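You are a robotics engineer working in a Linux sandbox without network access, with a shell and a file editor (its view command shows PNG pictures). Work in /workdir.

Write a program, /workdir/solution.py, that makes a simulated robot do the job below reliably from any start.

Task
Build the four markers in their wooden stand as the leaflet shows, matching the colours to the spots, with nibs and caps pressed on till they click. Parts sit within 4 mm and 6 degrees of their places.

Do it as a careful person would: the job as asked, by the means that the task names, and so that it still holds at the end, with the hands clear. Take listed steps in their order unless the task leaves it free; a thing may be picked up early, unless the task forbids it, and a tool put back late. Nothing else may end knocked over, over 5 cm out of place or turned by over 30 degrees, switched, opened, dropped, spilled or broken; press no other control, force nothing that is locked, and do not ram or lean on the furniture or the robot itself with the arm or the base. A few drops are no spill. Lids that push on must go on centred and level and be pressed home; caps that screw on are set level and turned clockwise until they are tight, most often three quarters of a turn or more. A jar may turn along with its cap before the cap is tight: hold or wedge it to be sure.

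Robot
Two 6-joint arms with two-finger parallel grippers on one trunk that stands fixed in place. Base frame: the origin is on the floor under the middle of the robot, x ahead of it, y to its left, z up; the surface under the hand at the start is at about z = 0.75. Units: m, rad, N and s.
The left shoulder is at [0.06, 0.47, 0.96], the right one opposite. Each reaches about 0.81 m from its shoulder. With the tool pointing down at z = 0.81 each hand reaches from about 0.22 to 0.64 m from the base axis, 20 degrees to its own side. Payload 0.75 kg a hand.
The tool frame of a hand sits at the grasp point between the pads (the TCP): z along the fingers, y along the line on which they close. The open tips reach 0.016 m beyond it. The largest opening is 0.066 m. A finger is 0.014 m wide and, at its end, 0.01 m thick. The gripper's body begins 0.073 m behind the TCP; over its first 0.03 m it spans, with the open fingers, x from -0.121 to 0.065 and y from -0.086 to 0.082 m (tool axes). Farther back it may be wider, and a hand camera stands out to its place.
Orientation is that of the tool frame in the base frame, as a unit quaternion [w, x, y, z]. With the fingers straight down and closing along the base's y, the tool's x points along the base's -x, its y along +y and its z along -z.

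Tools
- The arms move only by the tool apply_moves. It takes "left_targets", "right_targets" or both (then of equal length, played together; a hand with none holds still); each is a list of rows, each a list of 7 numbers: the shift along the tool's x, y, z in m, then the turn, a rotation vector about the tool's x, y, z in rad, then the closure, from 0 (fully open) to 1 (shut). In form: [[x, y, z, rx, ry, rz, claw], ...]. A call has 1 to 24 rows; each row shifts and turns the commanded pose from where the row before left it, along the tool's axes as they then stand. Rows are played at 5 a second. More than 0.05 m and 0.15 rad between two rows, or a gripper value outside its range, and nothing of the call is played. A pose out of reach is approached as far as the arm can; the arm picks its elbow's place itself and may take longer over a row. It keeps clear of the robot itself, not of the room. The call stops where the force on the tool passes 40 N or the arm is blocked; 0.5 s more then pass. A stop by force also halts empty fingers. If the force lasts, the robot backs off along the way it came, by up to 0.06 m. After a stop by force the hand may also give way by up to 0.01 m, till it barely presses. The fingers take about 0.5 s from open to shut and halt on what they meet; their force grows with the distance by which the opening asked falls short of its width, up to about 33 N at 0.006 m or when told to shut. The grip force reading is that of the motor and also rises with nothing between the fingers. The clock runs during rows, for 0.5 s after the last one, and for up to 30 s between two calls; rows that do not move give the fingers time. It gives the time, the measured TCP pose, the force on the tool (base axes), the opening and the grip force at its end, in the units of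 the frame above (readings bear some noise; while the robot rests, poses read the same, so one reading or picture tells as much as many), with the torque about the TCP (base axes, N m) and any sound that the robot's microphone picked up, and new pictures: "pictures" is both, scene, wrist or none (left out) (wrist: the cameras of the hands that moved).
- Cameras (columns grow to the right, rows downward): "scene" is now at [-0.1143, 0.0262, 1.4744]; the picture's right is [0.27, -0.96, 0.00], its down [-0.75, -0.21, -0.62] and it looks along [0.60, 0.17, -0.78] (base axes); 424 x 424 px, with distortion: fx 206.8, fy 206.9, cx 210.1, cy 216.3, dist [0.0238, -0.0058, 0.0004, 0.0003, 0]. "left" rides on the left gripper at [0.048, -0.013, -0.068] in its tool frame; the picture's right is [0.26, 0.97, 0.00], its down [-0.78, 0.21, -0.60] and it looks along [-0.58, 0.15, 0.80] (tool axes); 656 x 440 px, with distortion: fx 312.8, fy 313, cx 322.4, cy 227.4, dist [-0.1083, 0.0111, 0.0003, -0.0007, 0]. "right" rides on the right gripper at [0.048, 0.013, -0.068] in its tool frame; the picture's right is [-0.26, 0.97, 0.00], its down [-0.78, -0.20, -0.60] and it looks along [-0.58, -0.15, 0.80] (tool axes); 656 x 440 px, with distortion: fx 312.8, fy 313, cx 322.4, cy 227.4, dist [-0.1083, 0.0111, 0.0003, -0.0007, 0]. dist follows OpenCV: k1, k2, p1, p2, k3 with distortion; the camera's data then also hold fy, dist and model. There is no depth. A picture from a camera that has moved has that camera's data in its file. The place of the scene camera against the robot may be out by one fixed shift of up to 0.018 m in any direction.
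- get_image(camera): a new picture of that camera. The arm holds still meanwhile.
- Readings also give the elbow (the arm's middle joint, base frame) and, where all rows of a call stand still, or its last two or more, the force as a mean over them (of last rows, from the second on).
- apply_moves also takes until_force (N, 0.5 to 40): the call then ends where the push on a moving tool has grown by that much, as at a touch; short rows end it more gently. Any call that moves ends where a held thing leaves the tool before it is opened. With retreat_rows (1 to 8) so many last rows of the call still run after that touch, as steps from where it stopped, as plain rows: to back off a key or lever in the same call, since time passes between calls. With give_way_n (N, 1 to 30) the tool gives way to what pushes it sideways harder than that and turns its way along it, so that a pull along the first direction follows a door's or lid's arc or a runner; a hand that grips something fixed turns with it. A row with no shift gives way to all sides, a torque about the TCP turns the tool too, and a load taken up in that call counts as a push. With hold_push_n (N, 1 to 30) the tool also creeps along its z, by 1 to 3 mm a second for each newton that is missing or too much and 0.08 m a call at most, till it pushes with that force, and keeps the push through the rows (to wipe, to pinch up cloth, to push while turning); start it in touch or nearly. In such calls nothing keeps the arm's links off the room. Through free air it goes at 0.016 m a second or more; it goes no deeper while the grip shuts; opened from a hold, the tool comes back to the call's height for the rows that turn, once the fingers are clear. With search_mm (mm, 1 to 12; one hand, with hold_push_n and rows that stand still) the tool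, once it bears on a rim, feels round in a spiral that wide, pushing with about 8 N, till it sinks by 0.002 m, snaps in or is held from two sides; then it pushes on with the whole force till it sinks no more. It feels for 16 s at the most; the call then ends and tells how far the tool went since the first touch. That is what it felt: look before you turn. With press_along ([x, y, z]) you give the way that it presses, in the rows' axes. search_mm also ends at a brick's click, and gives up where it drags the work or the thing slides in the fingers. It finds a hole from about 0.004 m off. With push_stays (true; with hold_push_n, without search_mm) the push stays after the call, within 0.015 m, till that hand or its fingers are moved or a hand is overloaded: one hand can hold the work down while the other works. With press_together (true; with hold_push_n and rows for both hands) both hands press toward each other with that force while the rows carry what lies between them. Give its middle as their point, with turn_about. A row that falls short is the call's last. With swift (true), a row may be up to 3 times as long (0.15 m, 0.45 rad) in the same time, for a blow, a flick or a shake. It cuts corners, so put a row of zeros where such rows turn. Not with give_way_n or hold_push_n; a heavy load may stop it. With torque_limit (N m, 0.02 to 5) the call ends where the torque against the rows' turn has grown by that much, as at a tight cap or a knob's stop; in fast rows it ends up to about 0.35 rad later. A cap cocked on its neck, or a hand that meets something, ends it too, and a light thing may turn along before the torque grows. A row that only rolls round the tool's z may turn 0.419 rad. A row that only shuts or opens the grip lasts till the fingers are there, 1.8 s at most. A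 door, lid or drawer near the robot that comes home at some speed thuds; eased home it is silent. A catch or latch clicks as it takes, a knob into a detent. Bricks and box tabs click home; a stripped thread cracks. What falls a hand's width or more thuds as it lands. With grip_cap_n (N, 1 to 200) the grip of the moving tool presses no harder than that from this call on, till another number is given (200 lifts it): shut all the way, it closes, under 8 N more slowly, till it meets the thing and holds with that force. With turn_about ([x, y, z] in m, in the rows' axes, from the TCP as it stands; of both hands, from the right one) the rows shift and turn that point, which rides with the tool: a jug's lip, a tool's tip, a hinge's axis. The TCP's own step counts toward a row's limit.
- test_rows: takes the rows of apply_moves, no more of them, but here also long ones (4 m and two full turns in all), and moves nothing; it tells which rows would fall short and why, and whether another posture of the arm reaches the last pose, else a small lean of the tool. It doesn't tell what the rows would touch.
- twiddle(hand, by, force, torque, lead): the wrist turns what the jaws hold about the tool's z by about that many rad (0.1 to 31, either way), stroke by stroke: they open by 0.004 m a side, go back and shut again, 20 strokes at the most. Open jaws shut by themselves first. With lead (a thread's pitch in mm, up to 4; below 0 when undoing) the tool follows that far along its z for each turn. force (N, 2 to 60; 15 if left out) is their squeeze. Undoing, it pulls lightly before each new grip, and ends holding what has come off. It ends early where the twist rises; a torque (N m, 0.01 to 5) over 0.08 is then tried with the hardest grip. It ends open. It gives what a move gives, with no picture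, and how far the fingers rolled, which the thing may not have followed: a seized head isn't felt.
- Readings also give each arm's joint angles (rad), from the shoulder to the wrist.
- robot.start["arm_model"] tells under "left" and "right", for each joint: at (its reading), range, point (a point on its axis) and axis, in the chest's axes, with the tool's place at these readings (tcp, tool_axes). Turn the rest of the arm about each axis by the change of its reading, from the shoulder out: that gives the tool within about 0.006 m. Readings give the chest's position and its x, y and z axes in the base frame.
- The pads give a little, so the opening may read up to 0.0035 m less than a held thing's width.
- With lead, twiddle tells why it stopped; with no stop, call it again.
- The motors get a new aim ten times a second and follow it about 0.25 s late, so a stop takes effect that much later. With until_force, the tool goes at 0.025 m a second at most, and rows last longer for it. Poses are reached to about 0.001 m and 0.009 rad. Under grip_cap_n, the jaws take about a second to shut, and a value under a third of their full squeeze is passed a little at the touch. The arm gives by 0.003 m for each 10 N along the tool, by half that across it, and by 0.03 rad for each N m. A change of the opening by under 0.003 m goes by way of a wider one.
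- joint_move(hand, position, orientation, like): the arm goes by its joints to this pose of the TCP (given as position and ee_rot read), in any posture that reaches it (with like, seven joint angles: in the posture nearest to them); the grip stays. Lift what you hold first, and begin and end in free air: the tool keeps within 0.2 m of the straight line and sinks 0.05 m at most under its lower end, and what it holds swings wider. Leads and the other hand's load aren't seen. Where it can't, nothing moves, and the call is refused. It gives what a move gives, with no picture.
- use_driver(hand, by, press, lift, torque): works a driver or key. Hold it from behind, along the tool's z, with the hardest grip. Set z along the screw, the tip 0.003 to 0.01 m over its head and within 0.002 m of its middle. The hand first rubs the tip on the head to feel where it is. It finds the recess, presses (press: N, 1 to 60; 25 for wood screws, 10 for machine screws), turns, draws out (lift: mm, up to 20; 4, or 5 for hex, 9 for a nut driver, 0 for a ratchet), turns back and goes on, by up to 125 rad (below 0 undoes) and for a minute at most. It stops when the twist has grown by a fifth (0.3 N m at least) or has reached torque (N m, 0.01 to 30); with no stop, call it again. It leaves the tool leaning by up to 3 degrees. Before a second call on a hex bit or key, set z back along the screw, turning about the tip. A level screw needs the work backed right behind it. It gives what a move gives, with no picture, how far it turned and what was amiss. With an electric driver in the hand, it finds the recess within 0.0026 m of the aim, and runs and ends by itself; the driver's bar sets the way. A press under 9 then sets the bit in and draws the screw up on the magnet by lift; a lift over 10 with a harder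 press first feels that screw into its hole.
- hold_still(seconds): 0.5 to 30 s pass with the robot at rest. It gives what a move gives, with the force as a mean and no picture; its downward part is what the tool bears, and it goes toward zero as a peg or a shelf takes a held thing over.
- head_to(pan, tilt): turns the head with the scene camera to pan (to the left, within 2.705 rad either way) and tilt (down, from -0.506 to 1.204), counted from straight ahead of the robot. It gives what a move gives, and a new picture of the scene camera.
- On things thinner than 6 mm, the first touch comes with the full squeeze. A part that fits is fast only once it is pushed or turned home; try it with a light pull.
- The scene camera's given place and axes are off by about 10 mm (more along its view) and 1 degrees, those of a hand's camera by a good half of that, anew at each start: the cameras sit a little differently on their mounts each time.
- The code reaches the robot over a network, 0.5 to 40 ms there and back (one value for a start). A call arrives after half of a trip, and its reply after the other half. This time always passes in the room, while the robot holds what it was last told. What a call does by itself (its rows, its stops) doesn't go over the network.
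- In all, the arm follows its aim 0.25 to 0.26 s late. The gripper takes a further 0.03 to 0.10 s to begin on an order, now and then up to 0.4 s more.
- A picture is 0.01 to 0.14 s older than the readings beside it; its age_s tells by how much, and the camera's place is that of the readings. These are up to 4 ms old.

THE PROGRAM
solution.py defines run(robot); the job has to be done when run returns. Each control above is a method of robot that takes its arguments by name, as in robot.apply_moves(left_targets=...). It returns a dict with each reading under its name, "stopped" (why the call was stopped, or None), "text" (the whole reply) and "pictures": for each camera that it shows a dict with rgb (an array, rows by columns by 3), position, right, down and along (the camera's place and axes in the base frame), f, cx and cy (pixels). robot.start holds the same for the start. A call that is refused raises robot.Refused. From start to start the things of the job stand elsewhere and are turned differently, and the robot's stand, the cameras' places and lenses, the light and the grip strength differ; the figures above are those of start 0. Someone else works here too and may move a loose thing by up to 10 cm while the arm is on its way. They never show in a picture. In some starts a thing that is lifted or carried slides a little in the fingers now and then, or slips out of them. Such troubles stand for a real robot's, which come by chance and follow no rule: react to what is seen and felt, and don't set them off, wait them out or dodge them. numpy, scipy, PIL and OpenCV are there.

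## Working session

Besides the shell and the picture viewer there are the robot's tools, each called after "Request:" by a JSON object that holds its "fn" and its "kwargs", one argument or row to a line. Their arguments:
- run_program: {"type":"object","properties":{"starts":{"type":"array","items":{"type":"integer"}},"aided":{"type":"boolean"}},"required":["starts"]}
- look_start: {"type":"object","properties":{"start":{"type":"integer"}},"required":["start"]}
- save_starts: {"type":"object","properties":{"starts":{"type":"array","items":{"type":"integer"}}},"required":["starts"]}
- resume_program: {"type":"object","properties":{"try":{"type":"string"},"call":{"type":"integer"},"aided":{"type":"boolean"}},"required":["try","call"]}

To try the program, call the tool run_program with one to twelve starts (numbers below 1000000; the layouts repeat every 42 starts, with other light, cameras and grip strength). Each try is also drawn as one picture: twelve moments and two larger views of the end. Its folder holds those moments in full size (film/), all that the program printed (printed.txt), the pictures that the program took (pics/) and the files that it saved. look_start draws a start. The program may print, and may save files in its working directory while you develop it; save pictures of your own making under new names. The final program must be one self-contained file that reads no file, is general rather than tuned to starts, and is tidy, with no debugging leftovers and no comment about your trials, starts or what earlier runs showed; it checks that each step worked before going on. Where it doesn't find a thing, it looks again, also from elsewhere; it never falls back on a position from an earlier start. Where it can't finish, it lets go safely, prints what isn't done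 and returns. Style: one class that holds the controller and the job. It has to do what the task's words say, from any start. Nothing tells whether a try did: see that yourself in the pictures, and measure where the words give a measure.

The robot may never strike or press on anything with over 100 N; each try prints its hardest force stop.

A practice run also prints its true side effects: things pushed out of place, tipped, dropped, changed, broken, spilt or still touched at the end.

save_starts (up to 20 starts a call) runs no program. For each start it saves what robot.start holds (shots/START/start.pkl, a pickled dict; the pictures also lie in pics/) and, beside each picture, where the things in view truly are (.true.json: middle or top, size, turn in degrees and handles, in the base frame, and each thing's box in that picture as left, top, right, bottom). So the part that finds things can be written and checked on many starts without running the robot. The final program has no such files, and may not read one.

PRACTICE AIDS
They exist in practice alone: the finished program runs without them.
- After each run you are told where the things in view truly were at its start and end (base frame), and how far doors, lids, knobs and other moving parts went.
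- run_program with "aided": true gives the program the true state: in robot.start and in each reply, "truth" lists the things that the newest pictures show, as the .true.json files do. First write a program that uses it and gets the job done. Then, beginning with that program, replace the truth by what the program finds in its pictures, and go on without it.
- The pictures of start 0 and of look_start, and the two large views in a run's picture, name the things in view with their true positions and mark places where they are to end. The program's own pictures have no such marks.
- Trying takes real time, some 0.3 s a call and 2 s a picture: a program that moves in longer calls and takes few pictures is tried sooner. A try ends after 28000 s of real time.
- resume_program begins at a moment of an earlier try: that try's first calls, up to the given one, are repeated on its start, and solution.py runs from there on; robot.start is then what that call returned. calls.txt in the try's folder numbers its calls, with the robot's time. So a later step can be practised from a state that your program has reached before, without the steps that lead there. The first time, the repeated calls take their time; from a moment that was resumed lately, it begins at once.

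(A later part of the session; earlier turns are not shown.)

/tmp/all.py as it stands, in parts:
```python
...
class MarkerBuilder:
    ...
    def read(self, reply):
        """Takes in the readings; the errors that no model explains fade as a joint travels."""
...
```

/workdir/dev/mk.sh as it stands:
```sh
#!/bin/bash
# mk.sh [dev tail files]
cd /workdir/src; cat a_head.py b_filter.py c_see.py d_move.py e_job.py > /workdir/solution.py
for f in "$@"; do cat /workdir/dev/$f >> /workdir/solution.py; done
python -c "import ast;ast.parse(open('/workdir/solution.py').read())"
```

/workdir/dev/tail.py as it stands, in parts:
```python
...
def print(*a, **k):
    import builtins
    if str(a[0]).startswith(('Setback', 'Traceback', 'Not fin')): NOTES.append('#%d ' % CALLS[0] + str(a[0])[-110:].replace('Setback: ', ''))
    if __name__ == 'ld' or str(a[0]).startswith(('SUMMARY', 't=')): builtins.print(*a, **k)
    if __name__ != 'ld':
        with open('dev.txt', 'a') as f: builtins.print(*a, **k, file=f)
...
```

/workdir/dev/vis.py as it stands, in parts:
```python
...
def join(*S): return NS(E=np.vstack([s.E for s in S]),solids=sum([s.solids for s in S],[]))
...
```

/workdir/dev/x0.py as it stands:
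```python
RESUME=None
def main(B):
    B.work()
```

Request:
{"fn": "run_program", "kwargs": {
  "starts": [7023,5050,5048,5024,40,5055,28,2,5010,35,56,5015],
  "aided": true
}}

```text
start 7023: the program ran to its end; ended at 58 s after 43 calls; force stops 0; side effects: none; picture: runs/059_start7023/film.png
truly, at the start (base frame, m): marker stand middle [0.394, 0.144, 0.768], turned 28.0 degrees; orange marker barrel middle [0.362, 0.375, 0.775], turned -90.0 degrees; orange ink cartridge middle [0.42, -0.055, 0.802], turned -90.0 degrees; purple marker barrel middle [0.362, 0.475, 0.775], turned -90.0 degrees; purple ink cartridge middle [0.42, -0.155, 0.802], turned -90.0 degrees; green marker barrel middle [0.356, 0.33, 0.775], turned -93.0 degrees; green ink cartridge middle [0.42, -0.005, 0.802], turned -90.0 degrees; blue marker barrel middle [0.357, 0.416, 0.775], turned -94.0 degrees; blue ink cartridge middle [0.42, -0.105, 0.802], turned -90.0 degrees; marker nib middle [0.36, -0.005, 0.797], turned -90.0 degrees; orange round cap middle [0.3, -0.155, 0.789], turned -90.0 degrees; marker nib middle [0.36, -0.055, 0.797], turned -90.0 degrees; purple round cap middle [0.3, -0.105, 0.789], turned -90.0 degrees; marker nib middle [0.36, -0.105, 0.797], turned -90.0 degrees; green round cap middle [0.3, -0.055, 0.789], turned -90.0 degrees; marker nib middle [0.36, -0.155, 0.797], turned -90.0 degrees
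truly, at the end (base frame, m): marker stand middle [0.394, 0.144, 0.768], turned 28.0 degrees; orange marker barrel middle [0.362, 0.375, 0.775], turned -90.0 degrees; orange ink cartridge middle [0.42, -0.055, 0.802], turned -90.0 degrees; purple marker barrel middle [0.362, 0.475, 0.775], turned -90.0 degrees; purple ink cartridge middle [0.42, -0.155, 0.802], turned -90.0 degrees; green marker barrel middle [0.356, 0.33, 0.775], turned -93.0 degrees; green ink cartridge middle [0.42, -0.005, 0.802], turned -90.0 degrees; blue marker barrel middle [0.357, 0.416, 0.775], turned -94.0 degrees; blue ink cartridge middle [0.42, -0.105, 0.802], turned -90.0 degrees; marker nib middle [0.36, -0.005, 0.797], turned -90.0 degrees; orange round cap middle [0.3, -0.155, 0.789], turned -90.0 degrees; marker nib middle [0.36, -0.055, 0.797], turned -90.0 degrees; purple round cap middle [0.3, -0.105, 0.789], turned -90.0 degrees; marker nib middle [0.36, -0.105, 0.797], turned -90.0 degrees; green round cap middle [0.3, -0.055, 0.789], turned -90.0 degrees; marker nib middle [0.36, -0.155, 0.797], turned -90.0 degrees
SUMMARY ['pics 9 maxerr 4 n16 unseen []']
t=58 calls=43 cpu=18

start 5050: the program ran to its end; ended at 58 s after 44 calls; force stops 0; side effects: none; picture: runs/059_start5050/film.png
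truly, at the start (base frame, m): marker stand middle [0.344, 0.059, 0.768], turned 45.0 degrees; orange marker barrel middle [0.312, 0.275, 0.775], turned -90.0 degrees; orange ink cartridge middle [0.37, -0.155, 0.802], turned -90.0 degrees; purple marker barrel middle [0.308, 0.375, 0.775], turned -90.0 degrees; purple ink cartridge middle [0.37, -0.255, 0.802], turned -90.0 degrees; green marker barrel middle [0.306, 0.215, 0.775], turned -89.0 degrees; green ink cartridge middle [0.37, -0.105, 0.802], turned -90.0 degrees; blue marker barrel middle [0.309, 0.332, 0.775], turned -88.0 degrees; blue ink cartridge middle [0.37, -0.205, 0.802], turned -90.0 degrees; marker nib middle [0.31, -0.105, 0.797], turned -90.0 degrees; orange round cap middle [0.25, -0.255, 0.789], turned -90.0 degrees; marker nib middle [0.31, -0.155, 0.797], turned -90.0 degrees; purple round cap middle [0.25, -0.205, 0.789], turned -90.0 degrees; marker nib middle [0.31, -0.205, 0.797], turned -90.0 degrees; green round cap middle [0.25, -0.155, 0.789], turned -90.0 degrees; marker nib middle [0.31, -0.255, 0.797], turned -90.0 degrees
truly, at the end (base frame, m): marker stand middle [0.344, 0.059, 0.768], turned 45.0 degrees; orange marker barrel middle [0.312, 0.275, 0.775], turned -90.0 degrees; orange ink cartridge middle [0.37, -0.155, 0.802], turned -90.0 degrees; purple marker barrel middle [0.308, 0.375, 0.775], turned -90.0 degrees; purple ink cartridge middle [0.37, -0.255, 0.802], turned -90.0 degrees; green marker barrel middle [0.306, 0.215, 0.775], turned -89.0 degrees; green ink cartridge middle [0.37, -0.105, 0.802], turned -90.0 degrees; blue marker barrel middle [0.309, 0.332, 0.775], turned -88.0 degrees; blue ink cartridge middle [0.37, -0.205, 0.802], turned -90.0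 degrees; marker nib middle [0.31, -0.105, 0.797], turned -90.0 degrees; orange round cap middle [0.25, -0.255, 0.789], turned -90.0 degrees; marker nib middle [0.31, -0.155, 0.797], turned -90.0 degrees; purple round cap middle [0.25, -0.205, 0.789], turned -90.0 degrees; marker nib middle [0.31, -0.205, 0.797], turned -90.0 degrees; green round cap middle [0.25, -0.155, 0.789], turned -90.0 degrees; marker nib middle [0.31, -0.255, 0.797], turned -90.0 degrees
SUMMARY ['pics 9 maxerr 10 n16 unseen []']
t=58 calls=44 cpu=17

start 5048: the program ran to its end; ended at 56 s after 42 calls; force stops 0; side effects: none; picture: runs/059_start5048/film.png
truly, at the start (base frame, m): marker stand middle [0.354, 0.151, 0.768], turned -1.0 degrees; orange marker barrel middle [0.362, 0.375, 0.775], turned -90.0 degrees; orange ink cartridge middle [0.42, -0.055, 0.802], turned -90.0 degrees; purple marker barrel middle [0.358, 0.473, 0.775], turned -90.0 degrees; purple ink cartridge middle [0.42, -0.155, 0.802], turned -90.0 degrees; green marker barrel middle [0.36, 0.334, 0.775], turned -93.0 degrees; green ink cartridge middle [0.42, -0.005, 0.802], turned -90.0 degrees; blue marker barrel middle [0.362, 0.425, 0.775], turned -90.0 degrees; blue ink cartridge middle [0.42, -0.105, 0.802], turned -90.0 degrees; marker nib middle [0.36, -0.005, 0.797], turned -90.0 degrees; orange round cap middle [0.3, -0.155, 0.789], turned -90.0 degrees; marker nib middle [0.36, -0.055, 0.797], turned -90.0 degrees; purple round cap middle [0.3, -0.105, 0.789], turned -90.0 degrees; marker nib middle [0.36, -0.105, 0.797], turned -90.0 degrees; green round cap middle [0.3, -0.055, 0.789], turned -90.0 degrees; marker nib middle [0.36, -0.155, 0.797], turned -90.0 degrees
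truly, at the end (base frame, m): marker stand middle [0.354, 0.151, 0.768], turned -1.0 degrees; orange marker barrel middle [0.362, 0.375, 0.775], turned -90.0 degrees; orange ink cartridge middle [0.42, -0.055, 0.802], turned -90.0 degrees; purple marker barrel middle [0.358, 0.473, 0.775], turned -90.0 degrees; purple ink cartridge middle [0.42, -0.155, 0.802], turned -90.0 degrees; green marker barrel middle [0.36, 0.334, 0.775], turned -93.0 degrees; green ink cartridge middle [0.42, -0.005, 0.802], turned -90.0 degrees; blue marker barrel middle [0.362, 0.425, 0.775], turned -90.0 degrees; blue ink cartridge middle [0.42, -0.105, 0.802], turned -90.0 degrees; marker nib middle [0.36, -0.005, 0.797], turned -90.0 degrees; orange round cap middle [0.3, -0.155, 0.789], turned -90.0 degrees; marker nib middle [0.36, -0.055, 0.797], turned -90.0 degrees; purple round cap middle [0.3, -0.105, 0.789], turned -90.0 degrees; marker nib middle [0.36, -0.105, 0.797], turned -90.0 degrees; green round cap middle [0.3, -0.055, 0.789], turned -90.0 degrees; marker nib middle [0.36, -0.155, 0.797], turned -90.0 degrees
SUMMARY ['pics 9 maxerr 1 n16 unseen []']
t=56 calls=42 cpu=16

start 5024: the program ran to its end; ended at 54 s after 40 calls; force stops 0; side effects: none; picture: runs/059_start5024/film.png
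truly, at the start (base frame, m): marker stand middle [0.535, 0.052, 0.768], turned 156.0 degrees; orange marker barrel middle [0.512, 0.275, 0.775], turned -90.0 degrees; orange ink cartridge middle [0.57, -0.155, 0.802], turned -90.0 degrees; purple marker barrel middle [0.512, 0.375, 0.775], turned -90.0 degrees; purple ink cartridge middle [0.57, -0.255, 0.802], turned -90.0 degrees; green marker barrel middle [0.513, 0.221, 0.775], turned -93.0 degrees; green ink cartridge middle [0.57, -0.105, 0.802], turned -90.0 degrees; blue marker barrel middle [0.514, 0.332, 0.775], turned -87.0 degrees; blue ink cartridge middle [0.57, -0.205, 0.802], turned -90.0 degrees; marker nib middle [0.51, -0.105, 0.797], turned -90.0 degrees; orange round cap middle [0.45, -0.255, 0.789], turned -90.0 degrees; marker nib middle [0.51, -0.155, 0.797], turned -90.0 degrees; purple round cap middle [0.45, -0.205, 0.789], turned -90.0 degrees; marker nib middle [0.51, -0.205, 0.797], turned -90.0 degrees; green round cap middle [0.45, -0.155, 0.789], turned -90.0 degrees; marker nib middle [0.51, -0.255, 0.797], turned -90.0 degrees
truly, at the end (base frame, m): marker stand middle [0.535, 0.052, 0.768], turned 156.0 degrees; orange marker barrel middle [0.512, 0.275, 0.775], turned -90.0 degrees; orange ink cartridge middle [0.57, -0.155, 0.802], turned -90.0 degrees; purple marker barrel middle [0.512, 0.375, 0.775], turned -90.0 degrees; purple ink cartridge middle [0.57, -0.255, 0.802], turned -90.0 degrees; green marker barrel middle [0.513, 0.221, 0.775], turned -93.0 degrees; green ink cartridge middle [0.57, -0.105, 0.802], turned -90.0 degrees; blue marker barrel middle [0.514, 0.332, 0.775], turned -87.0 degrees; blue ink cartridge middle [0.57, -0.205, 0.802], turned -90.0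 degrees; marker nib middle [0.51, -0.105, 0.797], turned -90.0 degrees; orange round cap middle [0.45, -0.255, 0.789], turned -90.0 degrees; marker nib middle [0.51, -0.155, 0.797], turned -90.0 degrees; purple round cap middle [0.45, -0.205, 0.789], turned -90.0 degrees; marker nib middle [0.51, -0.205, 0.797], turned -90.0 degrees; green round cap middle [0.45, -0.155, 0.789], turned -90.0 degrees; marker nib middle [0.51, -0.255, 0.797], turned -90.0 degrees
SUMMARY ['pics 9 maxerr 6 n16 unseen []']
t=54 calls=40 cpu=16

start 40: the program ran to its end; ended at 58 s after 43 calls; force stops 0; side effects: none; picture: runs/059_start40/film.png
truly, at the start (base frame, m): marker stand middle [0.346, 0.046, 0.768], turned 147.0 degrees; orange marker barrel middle [0.365, 0.272, 0.775], turned -92.0 degrees; orange ink cartridge middle [0.42, -0.155, 0.802], turned -90.0 degrees; purple marker barrel middle [0.36, 0.379, 0.775], turned -94.0 degrees; purple ink cartridge middle [0.42, -0.255, 0.802], turned -90.0 degrees; green marker barrel middle [0.359, 0.22, 0.775], turned -85.0 degrees; green ink cartridge middle [0.42, -0.105, 0.802], turned -90.0 degrees; blue marker barrel middle [0.362, 0.325, 0.775], turned -90.0 degrees; blue ink cartridge middle [0.42, -0.205, 0.802], turned -90.0 degrees; marker nib middle [0.36, -0.105, 0.797], turned -90.0 degrees; orange round cap middle [0.3, -0.255, 0.789], turned -90.0 degrees; marker nib middle [0.36, -0.155, 0.797], turned -90.0 degrees; purple round cap middle [0.3, -0.205, 0.789], turned -90.0 degrees; marker nib middle [0.36, -0.205, 0.797], turned -90.0 degrees; green round cap middle [0.3, -0.155, 0.789], turned -90.0 degrees; marker nib middle [0.36, -0.255, 0.797], turned -90.0 degrees
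truly, at the end (base frame, m): marker stand middle [0.346, 0.046, 0.768], turned 147.0 degrees; orange marker barrel middle [0.365, 0.272, 0.775], turned -92.0 degrees; orange ink cartridge middle [0.42, -0.155, 0.802], turned -90.0 degrees; purple marker barrel middle [0.36, 0.379, 0.775], turned -94.0 degrees; purple ink cartridge middle [0.42, -0.255, 0.802], turned -90.0 degrees; green marker barrel middle [0.359, 0.22, 0.775], turned -85.0 degrees; green ink cartridge middle [0.42, -0.105, 0.802], turned -90.0 degrees; blue marker barrel middle [0.362, 0.325, 0.775], turned -90.0 degrees; blue ink cartridge middle [0.42, -0.205, 0.802], turned -90.0 degrees; marker nib middle [0.36, -0.105, 0.797], turned -90.0 degrees; orange round cap middle [0.3, -0.255, 0.789], turned -90.0 degrees; marker nib middle [0.36, -0.155, 0.797], turned -90.0 degrees; purple round cap middle [0.3, -0.205, 0.789], turned -90.0 degrees; marker nib middle [0.36, -0.205, 0.797], turned -90.0 degrees; green round cap middle [0.3, -0.155, 0.789], turned -90.0 degrees; marker nib middle [0.36, -0.255, 0.797], turned -90.0 degrees
SUMMARY ['pics 9 maxerr 7 n16 unseen []']
t=58 calls=43 cpu=18

start 5055: the program ran to its end; ended at 58 s after 43 calls; force stops 0; side effects: none; picture: runs/059_start5055/film.png
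truly, at the start (base frame, m): marker stand middle [0.288, 0.229, 0.768], turned -104.0 degrees; orange marker barrel middle [0.362, 0.425, 0.775], turned -90.0 degrees; orange ink cartridge middle [0.42, -0.005, 0.802], turned -90.0 degrees; purple marker barrel middle [0.364, 0.516, 0.775], turned -84.0 degrees; purple ink cartridge middle [0.42, -0.105, 0.802], turned -90.0 degrees; green marker barrel middle [0.357, 0.383, 0.775], turned -94.0 degrees; green ink cartridge middle [0.42, 0.045, 0.802], turned -90.0 degrees; blue marker barrel middle [0.362, 0.475, 0.775], turned -90.0 degrees; blue ink cartridge middle [0.42, -0.055, 0.802], turned -90.0 degrees; marker nib middle [0.36, 0.045, 0.797], turned -90.0 degrees; orange round cap middle [0.3, -0.105, 0.789], turned -90.0 degrees; marker nib middle [0.36, -0.005, 0.797], turned -90.0 degrees; purple round cap middle [0.3, -0.055, 0.789], turned -90.0 degrees; marker nib middle [0.36, -0.055, 0.797], turned -90.0 degrees; green round cap middle [0.3, -0.005, 0.789], turned -90.0 degrees; marker nib middle [0.36, -0.105, 0.797], turned -90.0 degrees
truly, at the end (base frame, m): marker stand middle [0.288, 0.229, 0.768], turned -104.0 degrees; orange marker barrel middle [0.362, 0.425, 0.775], turned -90.0 degrees; orange ink cartridge middle [0.42, -0.005, 0.802], turned -90.0 degrees; purple marker barrel middle [0.364, 0.516, 0.775], turned -84.0 degrees; purple ink cartridge middle [0.42, -0.105, 0.802], turned -90.0 degrees; green marker barrel middle [0.357, 0.383, 0.775], turned -94.0 degrees; green ink cartridge middle [0.42, 0.045, 0.802], turned -90.0 degrees; blue marker barrel middle [0.362, 0.475, 0.775], turned -90.0 degrees; blue ink cartridge middle [0.42, -0.055, 0.802], turned -90.0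 degrees; marker nib middle [0.36, 0.045, 0.797], turned -90.0 degrees; orange round cap middle [0.3, -0.105, 0.789], turned -90.0 degrees; marker nib middle [0.36, -0.005, 0.797], turned -90.0 degrees; purple round cap middle [0.3, -0.055, 0.789], turned -90.0 degrees; marker nib middle [0.36, -0.055, 0.797], turned -90.0 degrees; green round cap middle [0.3, -0.005, 0.789], turned -90.0 degrees; marker nib middle [0.36, -0.105, 0.797], turned -90.0 degrees
SUMMARY ['pics 9 maxerr 2 n16 unseen []']
t=58 calls=43 cpu=17

start 28: the program ran to its end; ended at 58 s after 42 calls; force stops 0; side effects: none; picture: runs/059_start28/film.png
truly, at the start (base frame, m): marker stand middle [0.432, 0.058, 0.768], turned 20.0 degrees; orange marker barrel middle [0.414, 0.286, 0.775], turned -89.0 degrees; orange ink cartridge middle [0.47, -0.155, 0.802], turned -90.0 degrees; purple marker barrel middle [0.412, 0.375, 0.775], turned -90.0 degrees; purple ink cartridge middle [0.47, -0.255, 0.802], turned -90.0 degrees; green marker barrel middle [0.413, 0.22, 0.775], turned -94.0 degrees; green ink cartridge middle [0.47, -0.105, 0.802], turned -90.0 degrees; blue marker barrel middle [0.414, 0.334, 0.775], turned -91.0 degrees; blue ink cartridge middle [0.47, -0.205, 0.802], turned -90.0 degrees; marker nib middle [0.41, -0.105, 0.797], turned -90.0 degrees; orange round cap middle [0.35, -0.255, 0.789], turned -90.0 degrees; marker nib middle [0.41, -0.155, 0.797], turned -90.0 degrees; purple round cap middle [0.35, -0.205, 0.789], turned -90.0 degrees; marker nib middle [0.41, -0.205, 0.797], turned -90.0 degrees; green round cap middle [0.35, -0.155, 0.789], turned -90.0 degrees; marker nib middle [0.41, -0.255, 0.797], turned -90.0 degrees
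truly, at the end (base frame, m): marker stand middle [0.432, 0.058, 0.768], turned 20.0 degrees; orange marker barrel middle [0.414, 0.286, 0.775], turned -89.0 degrees; orange ink cartridge middle [0.47, -0.155, 0.802], turned -90.0 degrees; purple marker barrel middle [0.412, 0.375, 0.775], turned -90.0 degrees; purple ink cartridge middle [0.47, -0.255, 0.802], turned -90.0 degrees; green marker barrel middle [0.413, 0.22, 0.775], turned -94.0 degrees; green ink cartridge middle [0.47, -0.105, 0.802], turned -90.0 degrees; blue marker barrel middle [0.414, 0.334, 0.775], turned -91.0 degrees; blue ink cartridge middle [0.47, -0.205, 0.802], turned -90.0 degrees; marker nib middle [0.41, -0.105, 0.797], turned -90.0 degrees; orange round cap middle [0.35, -0.255, 0.789], turned -90.0 degrees; marker nib middle [0.41, -0.155, 0.797], turned -90.0 degrees; purple round cap middle [0.35, -0.205, 0.789], turned -90.0 degrees; marker nib middle [0.41, -0.205, 0.797], turned -90.0 degrees; green round cap middle [0.35, -0.155, 0.789], turned -90.0 degrees; marker nib middle [0.41, -0.255, 0.797], turned -90.0 degrees
SUMMARY ['pics 9 maxerr 11 n16 unseen []']
t=58 calls=42 cpu=20

start 2: the program ran to its end; ended at 53 s after 38 calls; force stops 0; side effects: none; picture: runs/059_start2/film.png
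truly, at the start (base frame, m): marker stand middle [0.5, 0.107, 0.768], turned 166.0 degrees; orange marker barrel middle [0.462, 0.375, 0.775], turned -90.0 degrees; orange ink cartridge middle [0.52, -0.055, 0.802], turned -90.0 degrees; purple marker barrel middle [0.462, 0.475, 0.775], turned -90.0 degrees; purple ink cartridge middle [0.52, -0.155, 0.802], turned -90.0 degrees; green marker barrel middle [0.466, 0.329, 0.775], turned -87.0 degrees; green ink cartridge middle [0.52, -0.005, 0.802], turned -90.0 degrees; blue marker barrel middle [0.462, 0.411, 0.775], turned -89.0 degrees; blue ink cartridge middle [0.52, -0.105, 0.802], turned -90.0 degrees; marker nib middle [0.46, -0.005, 0.797], turned -90.0 degrees; orange round cap middle [0.4, -0.155, 0.789], turned -90.0 degrees; marker nib middle [0.46, -0.055, 0.797], turned -90.0 degrees; purple round cap middle [0.4, -0.105, 0.789], turned -90.0 degrees; marker nib middle [0.46, -0.105, 0.797], turned -90.0 degrees; green round cap middle [0.4, -0.055, 0.789], turned -90.0 degrees; marker nib middle [0.46, -0.155, 0.797], turned -90.0 degrees
truly, at the end (base frame, m): marker stand middle [0.5, 0.107, 0.768], turned 166.0 degrees; orange marker barrel middle [0.462, 0.375, 0.775], turned -90.0 degrees; orange ink cartridge middle [0.52, -0.055, 0.802], turned -90.0 degrees; purple marker barrel middle [0.462, 0.475, 0.775], turned -90.0 degrees; purple ink cartridge middle [0.52, -0.155, 0.802], turned -90.0 degrees; green marker barrel middle [0.466, 0.329, 0.775], turned -87.0 degrees; green ink cartridge middle [0.52, -0.005, 0.802], turned -90.0 degrees; blue marker barrel middle [0.462, 0.411, 0.775], turned -89.0 degrees; blue ink cartridge middle [0.52, -0.105, 0.802], turned -90.0 degrees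; marker nib middle [0.46, -0.005, 0.797], turned -90.0 degrees; orange round cap middle [0.4, -0.155, 0.789], turned -90.0 degrees; marker nib middle [0.46, -0.055, 0.797], turned -90.0 degrees; purple round cap middle [0.4, -0.105, 0.789], turned -90.0 degrees; marker nib middle [0.46, -0.105, 0.797], turned -90.0 degrees; green round cap middle [0.4, -0.055, 0.789], turned -90.0 degrees; marker nib middle [0.46, -0.155, 0.797], turned -90.0 degrees
SUMMARY ['pics 9 maxerr 8 n16 unseen []']
t=53 calls=38 cpu=18

start 5010: the program ran to its end; ended at 55 s after 41 calls; force stops 0; side effects: none; picture: runs/059_start5010/film.png
truly, at the start (base frame, m): marker stand middle [0.478, 0.053, 0.768], turned 91.0 degrees; orange marker barrel middle [0.362, 0.276, 0.775], turned -85.0 degrees; orange ink cartridge middle [0.42, -0.155, 0.802], turned -90.0 degrees; purple marker barrel middle [0.36, 0.384, 0.775], turned -88.0 degrees; purple ink cartridge middle [0.42, -0.255, 0.802], turned -90.0 degrees; green marker barrel middle [0.362, 0.225, 0.775], turned -90.0 degrees; green ink cartridge middle [0.42, -0.105, 0.802], turned -90.0 degrees; blue marker barrel middle [0.362, 0.331, 0.775], turned -93.0 degrees; blue ink cartridge middle [0.42, -0.205, 0.802], turned -90.0 degrees; marker nib middle [0.36, -0.105, 0.797], turned -90.0 degrees; orange round cap middle [0.3, -0.255, 0.789], turned -90.0 degrees; marker nib middle [0.36, -0.155, 0.797], turned -90.0 degrees; purple round cap middle [0.3, -0.205, 0.789], turned -90.0 degrees; marker nib middle [0.36, -0.205, 0.797], turned -90.0 degrees; green round cap middle [0.3, -0.155, 0.789], turned -90.0 degrees; marker nib middle [0.36, -0.255, 0.797], turned -90.0 degrees
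truly, at the end (base frame, m): marker stand middle [0.478, 0.053, 0.768], turned 91.0 degrees; orange marker barrel middle [0.362, 0.276, 0.775], turned -85.0 degrees; orange ink cartridge middle [0.42, -0.155, 0.802], turned -90.0 degrees; purple marker barrel middle [0.36, 0.384, 0.775], turned -88.0 degrees; purple ink cartridge middle [0.42, -0.255, 0.802], turned -90.0 degrees; green marker barrel middle [0.362, 0.225, 0.775], turned -90.0 degrees; green ink cartridge middle [0.42, -0.105, 0.802], turned -90.0 degrees; blue marker barrel middle [0.362, 0.331, 0.775], turned -93.0 degrees; blue ink cartridge middle [0.42, -0.205, 0.802], turned -90.0 degrees; marker nib middle [0.36, -0.105, 0.797], turned -90.0 degrees; orange round cap middle [0.3, -0.255, 0.789], turned -90.0 degrees; marker nib middle [0.36, -0.155, 0.797], turned -90.0 degrees; purple round cap middle [0.3, -0.205, 0.789], turned -90.0 degrees; marker nib middle [0.36, -0.205, 0.797], turned -90.0 degrees; green round cap middle [0.3, -0.155, 0.789], turned -90.0 degrees; marker nib middle [0.36, -0.255, 0.797], turned -90.0 degrees
SUMMARY ['pics 9 maxerr 8 n16 unseen []']
t=55 calls=41 cpu=17

start 35: the program ran to its end; ended at 55 s after 39 calls; force stops 0; side effects: none; picture: runs/059_start35/film.png
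truly, at the start (base frame, m): marker stand middle [0.349, 0.21, 0.768], turned 109.0 degrees; orange marker barrel middle [0.362, 0.425, 0.775], turned -90.0 degrees; orange ink cartridge middle [0.42, -0.005, 0.802], turned -90.0 degrees; purple marker barrel middle [0.362, 0.525, 0.775], turned -90.0 degrees; purple ink cartridge middle [0.42, -0.105, 0.802], turned -90.0 degrees; green marker barrel middle [0.363, 0.378, 0.775], turned -98.0 degrees; green ink cartridge middle [0.42, 0.045, 0.802], turned -90.0 degrees; blue marker barrel middle [0.361, 0.489, 0.775], turned -89.0 degrees; blue ink cartridge middle [0.42, -0.055, 0.802], turned -90.0 degrees; marker nib middle [0.36, 0.045, 0.797], turned -90.0 degrees; orange round cap middle [0.3, -0.105, 0.789], turned -90.0 degrees; marker nib middle [0.36, -0.005, 0.797], turned -90.0 degrees; purple round cap middle [0.3, -0.055, 0.789], turned -90.0 degrees; marker nib middle [0.36, -0.055, 0.797], turned -90.0 degrees; green round cap middle [0.3, -0.005, 0.789], turned -90.0 degrees; marker nib middle [0.36, -0.105, 0.797], turned -90.0 degrees
truly, at the end (base frame, m): marker stand middle [0.349, 0.21, 0.768], turned 109.0 degrees; orange marker barrel middle [0.362, 0.425, 0.775], turned -90.0 degrees; orange ink cartridge middle [0.42, -0.005, 0.802], turned -90.0 degrees; purple marker barrel middle [0.362, 0.525, 0.775], turned -90.0 degrees; purple ink cartridge middle [0.42, -0.105, 0.802], turned -90.0 degrees; green marker barrel middle [0.363, 0.378, 0.775], turned -98.0 degrees; green ink cartridge middle [0.42, 0.045, 0.802], turned -90.0 degrees; blue marker barrel middle [0.361, 0.489, 0.775], turned -89.0 degrees; blue ink cartridge middle [0.42, -0.055, 0.802], turned -90.0 degrees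; marker nib middle [0.36, 0.045, 0.797], turned -90.0 degrees; orange round cap middle [0.3, -0.105, 0.789], turned -90.0 degrees; marker nib middle [0.36, -0.005, 0.797], turned -90.0 degrees; purple round cap middle [0.3, -0.055, 0.789], turned -90.0 degrees; marker nib middle [0.36, -0.055, 0.797], turned -90.0 degrees; green round cap middle [0.3, -0.005, 0.789], turned -90.0 degrees; marker nib middle [0.36, -0.105, 0.797], turned -90.0 degrees
SUMMARY ['pics 9 maxerr 3 n16 unseen []']
t=55 calls=39 cpu=17

start 56: the program ran to its end; ended at 54 s after 38 calls; force stops 0; side effects: none; picture: runs/059_start56/film.png
truly, at the start (base frame, m): marker stand middle [0.519, 0.164, 0.768], turned -110.0 degrees; orange marker barrel middle [0.458, 0.363, 0.775], turned -91.0 degrees; orange ink cartridge middle [0.52, -0.055, 0.802], turned -90.0 degrees; purple marker barrel middle [0.462, 0.475, 0.775], turned -90.0 degrees; purple ink cartridge middle [0.52, -0.155, 0.802], turned -90.0 degrees; green marker barrel middle [0.462, 0.325, 0.775], turned -90.0 degrees; green ink cartridge middle [0.52, -0.005, 0.802], turned -90.0 degrees; blue marker barrel middle [0.464, 0.428, 0.775], turned -90.0 degrees; blue ink cartridge middle [0.52, -0.105, 0.802], turned -90.0 degrees; marker nib middle [0.46, -0.005, 0.797], turned -90.0 degrees; orange round cap middle [0.4, -0.155, 0.789], turned -90.0 degrees; marker nib middle [0.46, -0.055, 0.797], turned -90.0 degrees; purple round cap middle [0.4, -0.105, 0.789], turned -90.0 degrees; marker nib middle [0.46, -0.105, 0.797], turned -90.0 degrees; green round cap middle [0.4, -0.055, 0.789], turned -90.0 degrees; marker nib middle [0.46, -0.155, 0.797], turned -90.0 degrees
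truly, at the end (base frame, m): marker stand middle [0.519, 0.164, 0.768], turned -110.0 degrees; orange marker barrel middle [0.458, 0.363, 0.775], turned -91.0 degrees; orange ink cartridge middle [0.52, -0.055, 0.802], turned -90.0 degrees; purple marker barrel middle [0.462, 0.475, 0.775], turned -90.0 degrees; purple ink cartridge middle [0.52, -0.155, 0.802], turned -90.0 degrees; green marker barrel middle [0.462, 0.325, 0.775], turned -90.0 degrees; green ink cartridge middle [0.52, -0.005, 0.802], turned -90.0 degrees; blue marker barrel middle [0.464, 0.428, 0.775], turned -90.0 degrees; blue ink cartridge middle [0.52, -0.105, 0.802], turned -90.0 degrees; marker nib middle [0.46, -0.005, 0.797], turned -90.0 degrees; orange round cap middle [0.4, -0.155, 0.789], turned -90.0 degrees; marker nib middle [0.46, -0.055, 0.797], turned -90.0 degrees; purple round cap middle [0.4, -0.105, 0.789], turned -90.0 degrees; marker nib middle [0.46, -0.105, 0.797], turned -90.0 degrees; green round cap middle [0.4, -0.055, 0.789], turned -90.0 degrees; marker nib middle [0.46, -0.155, 0.797], turned -90.0 degrees
SUMMARY ['pics 9 maxerr 3 n16 unseen []']
t=54 calls=38 cpu=18

start 5015: the program ran to its end; ended at 59 s after 46 calls; force stops 0; side effects: none; picture: runs/059_start5015/film.png
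truly, at the start (base frame, m): marker stand middle [0.428, 0.047, 0.768], turned -47.0 degrees; orange marker barrel middle [0.412, 0.275, 0.775], turned -90.0 degrees; orange ink cartridge middle [0.47, -0.155, 0.802], turned -90.0 degrees; purple marker barrel middle [0.405, 0.369, 0.775], turned -87.0 degrees; purple ink cartridge middle [0.47, -0.255, 0.802], turned -90.0 degrees; green marker barrel middle [0.409, 0.235, 0.775], turned -90.0 degrees; green ink cartridge middle [0.47, -0.105, 0.802], turned -90.0 degrees; blue marker barrel middle [0.408, 0.314, 0.775], turned -95.0 degrees; blue ink cartridge middle [0.47, -0.205, 0.802], turned -90.0 degrees; marker nib middle [0.41, -0.105, 0.797], turned -90.0 degrees; orange round cap middle [0.35, -0.255, 0.789], turned -90.0 degrees; marker nib middle [0.41, -0.155, 0.797], turned -90.0 degrees; purple round cap middle [0.35, -0.205, 0.789], turned -90.0 degrees; marker nib middle [0.41, -0.205, 0.797], turned -90.0 degrees; green round cap middle [0.35, -0.155, 0.789], turned -90.0 degrees; marker nib middle [0.41, -0.255, 0.797], turned -90.0 degrees
truly, at the end (base frame, m): marker stand middle [0.428, 0.047, 0.768], turned -47.0 degrees; orange marker barrel middle [0.412, 0.275, 0.775], turned -90.0 degrees; orange ink cartridge middle [0.47, -0.155, 0.802], turned -90.0 degrees; purple marker barrel middle [0.405, 0.369, 0.775], turned -87.0 degrees; purple ink cartridge middle [0.47, -0.255, 0.802], turned -90.0 degrees; green marker barrel middle [0.409, 0.235, 0.775], turned -90.0 degrees; green ink cartridge middle [0.47, -0.105, 0.802], turned -90.0 degrees; blue marker barrel middle [0.408, 0.314, 0.775], turned -95.0 degrees; blue ink cartridge middle [0.47, -0.205, 0.802], turned -90.0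 degrees; marker nib middle [0.41, -0.105, 0.797], turned -90.0 degrees; orange round cap middle [0.35, -0.255, 0.789], turned -90.0 degrees; marker nib middle [0.41, -0.155, 0.797], turned -90.0 degrees; purple round cap middle [0.35, -0.205, 0.789], turned -90.0 degrees; marker nib middle [0.41, -0.205, 0.797], turned -90.0 degrees; green round cap middle [0.35, -0.155, 0.789], turned -90.0 degrees; marker nib middle [0.41, -0.255, 0.797], turned -90.0 degrees
SUMMARY ['pics 11 maxerr 9 n16 unseen []']
t=60 calls=46 cpu=19
```

```bash
cd /workdir; python - <<'E'
import glob,collections,os
c=collections.defaultdict(list)
for d in sorted(glob.glob('runs/*')):
    b=os.path.basename(d)
    if '_start' not in b: continue
    v=int(b[:3]); s=int(''.join(ch for ch in b.split('start')[1].split('_')[0] if ch.isdigit()))
    try: n=len(open(d+'/calls.txt').read().split('\n'))
    except: continue
    if n>330 and v>=36: c[s%42].append(v)
print({k:c[k] for k in range(42)})
E
df -h /workdir | tail -1; du -sh runs; cd dev; ./mk.sh tail.py x0.py
```

```text
{0: [], 1: [36], 2: [58], 3: [36], 4: [36, 37], 5: [36], 6: [58], 7: [36], 8: [37], 9: [], 10: [37, 52], 11: [37], 12: [37], 13: [37, 58], 14: [], 15: [], 16: [37, 56], 17: [37, 58], 18: [38, 39], 19: [38, 39], 20: [38, 39, 52, 58], 21: [40], 22: [40, 56, 57], 23: [40, 52], 24: [40, 57, 58], 25: [40, 52], 26: [40], 27: [40, 58], 28: [40], 29: [41], 30: [41, 56, 58], 31: [41, 52, 56], 32: [41], 33: [52, 53, 55], 34: [41], 35: [41, 58], 36: [42, 52], 37: [42], 38: [57, 58], 39: [56, 57], 40: [42, 42], 41: [42, 52, 58]}
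/dev/vda        252G   11G   71G  13% /
7.8G	runs
```

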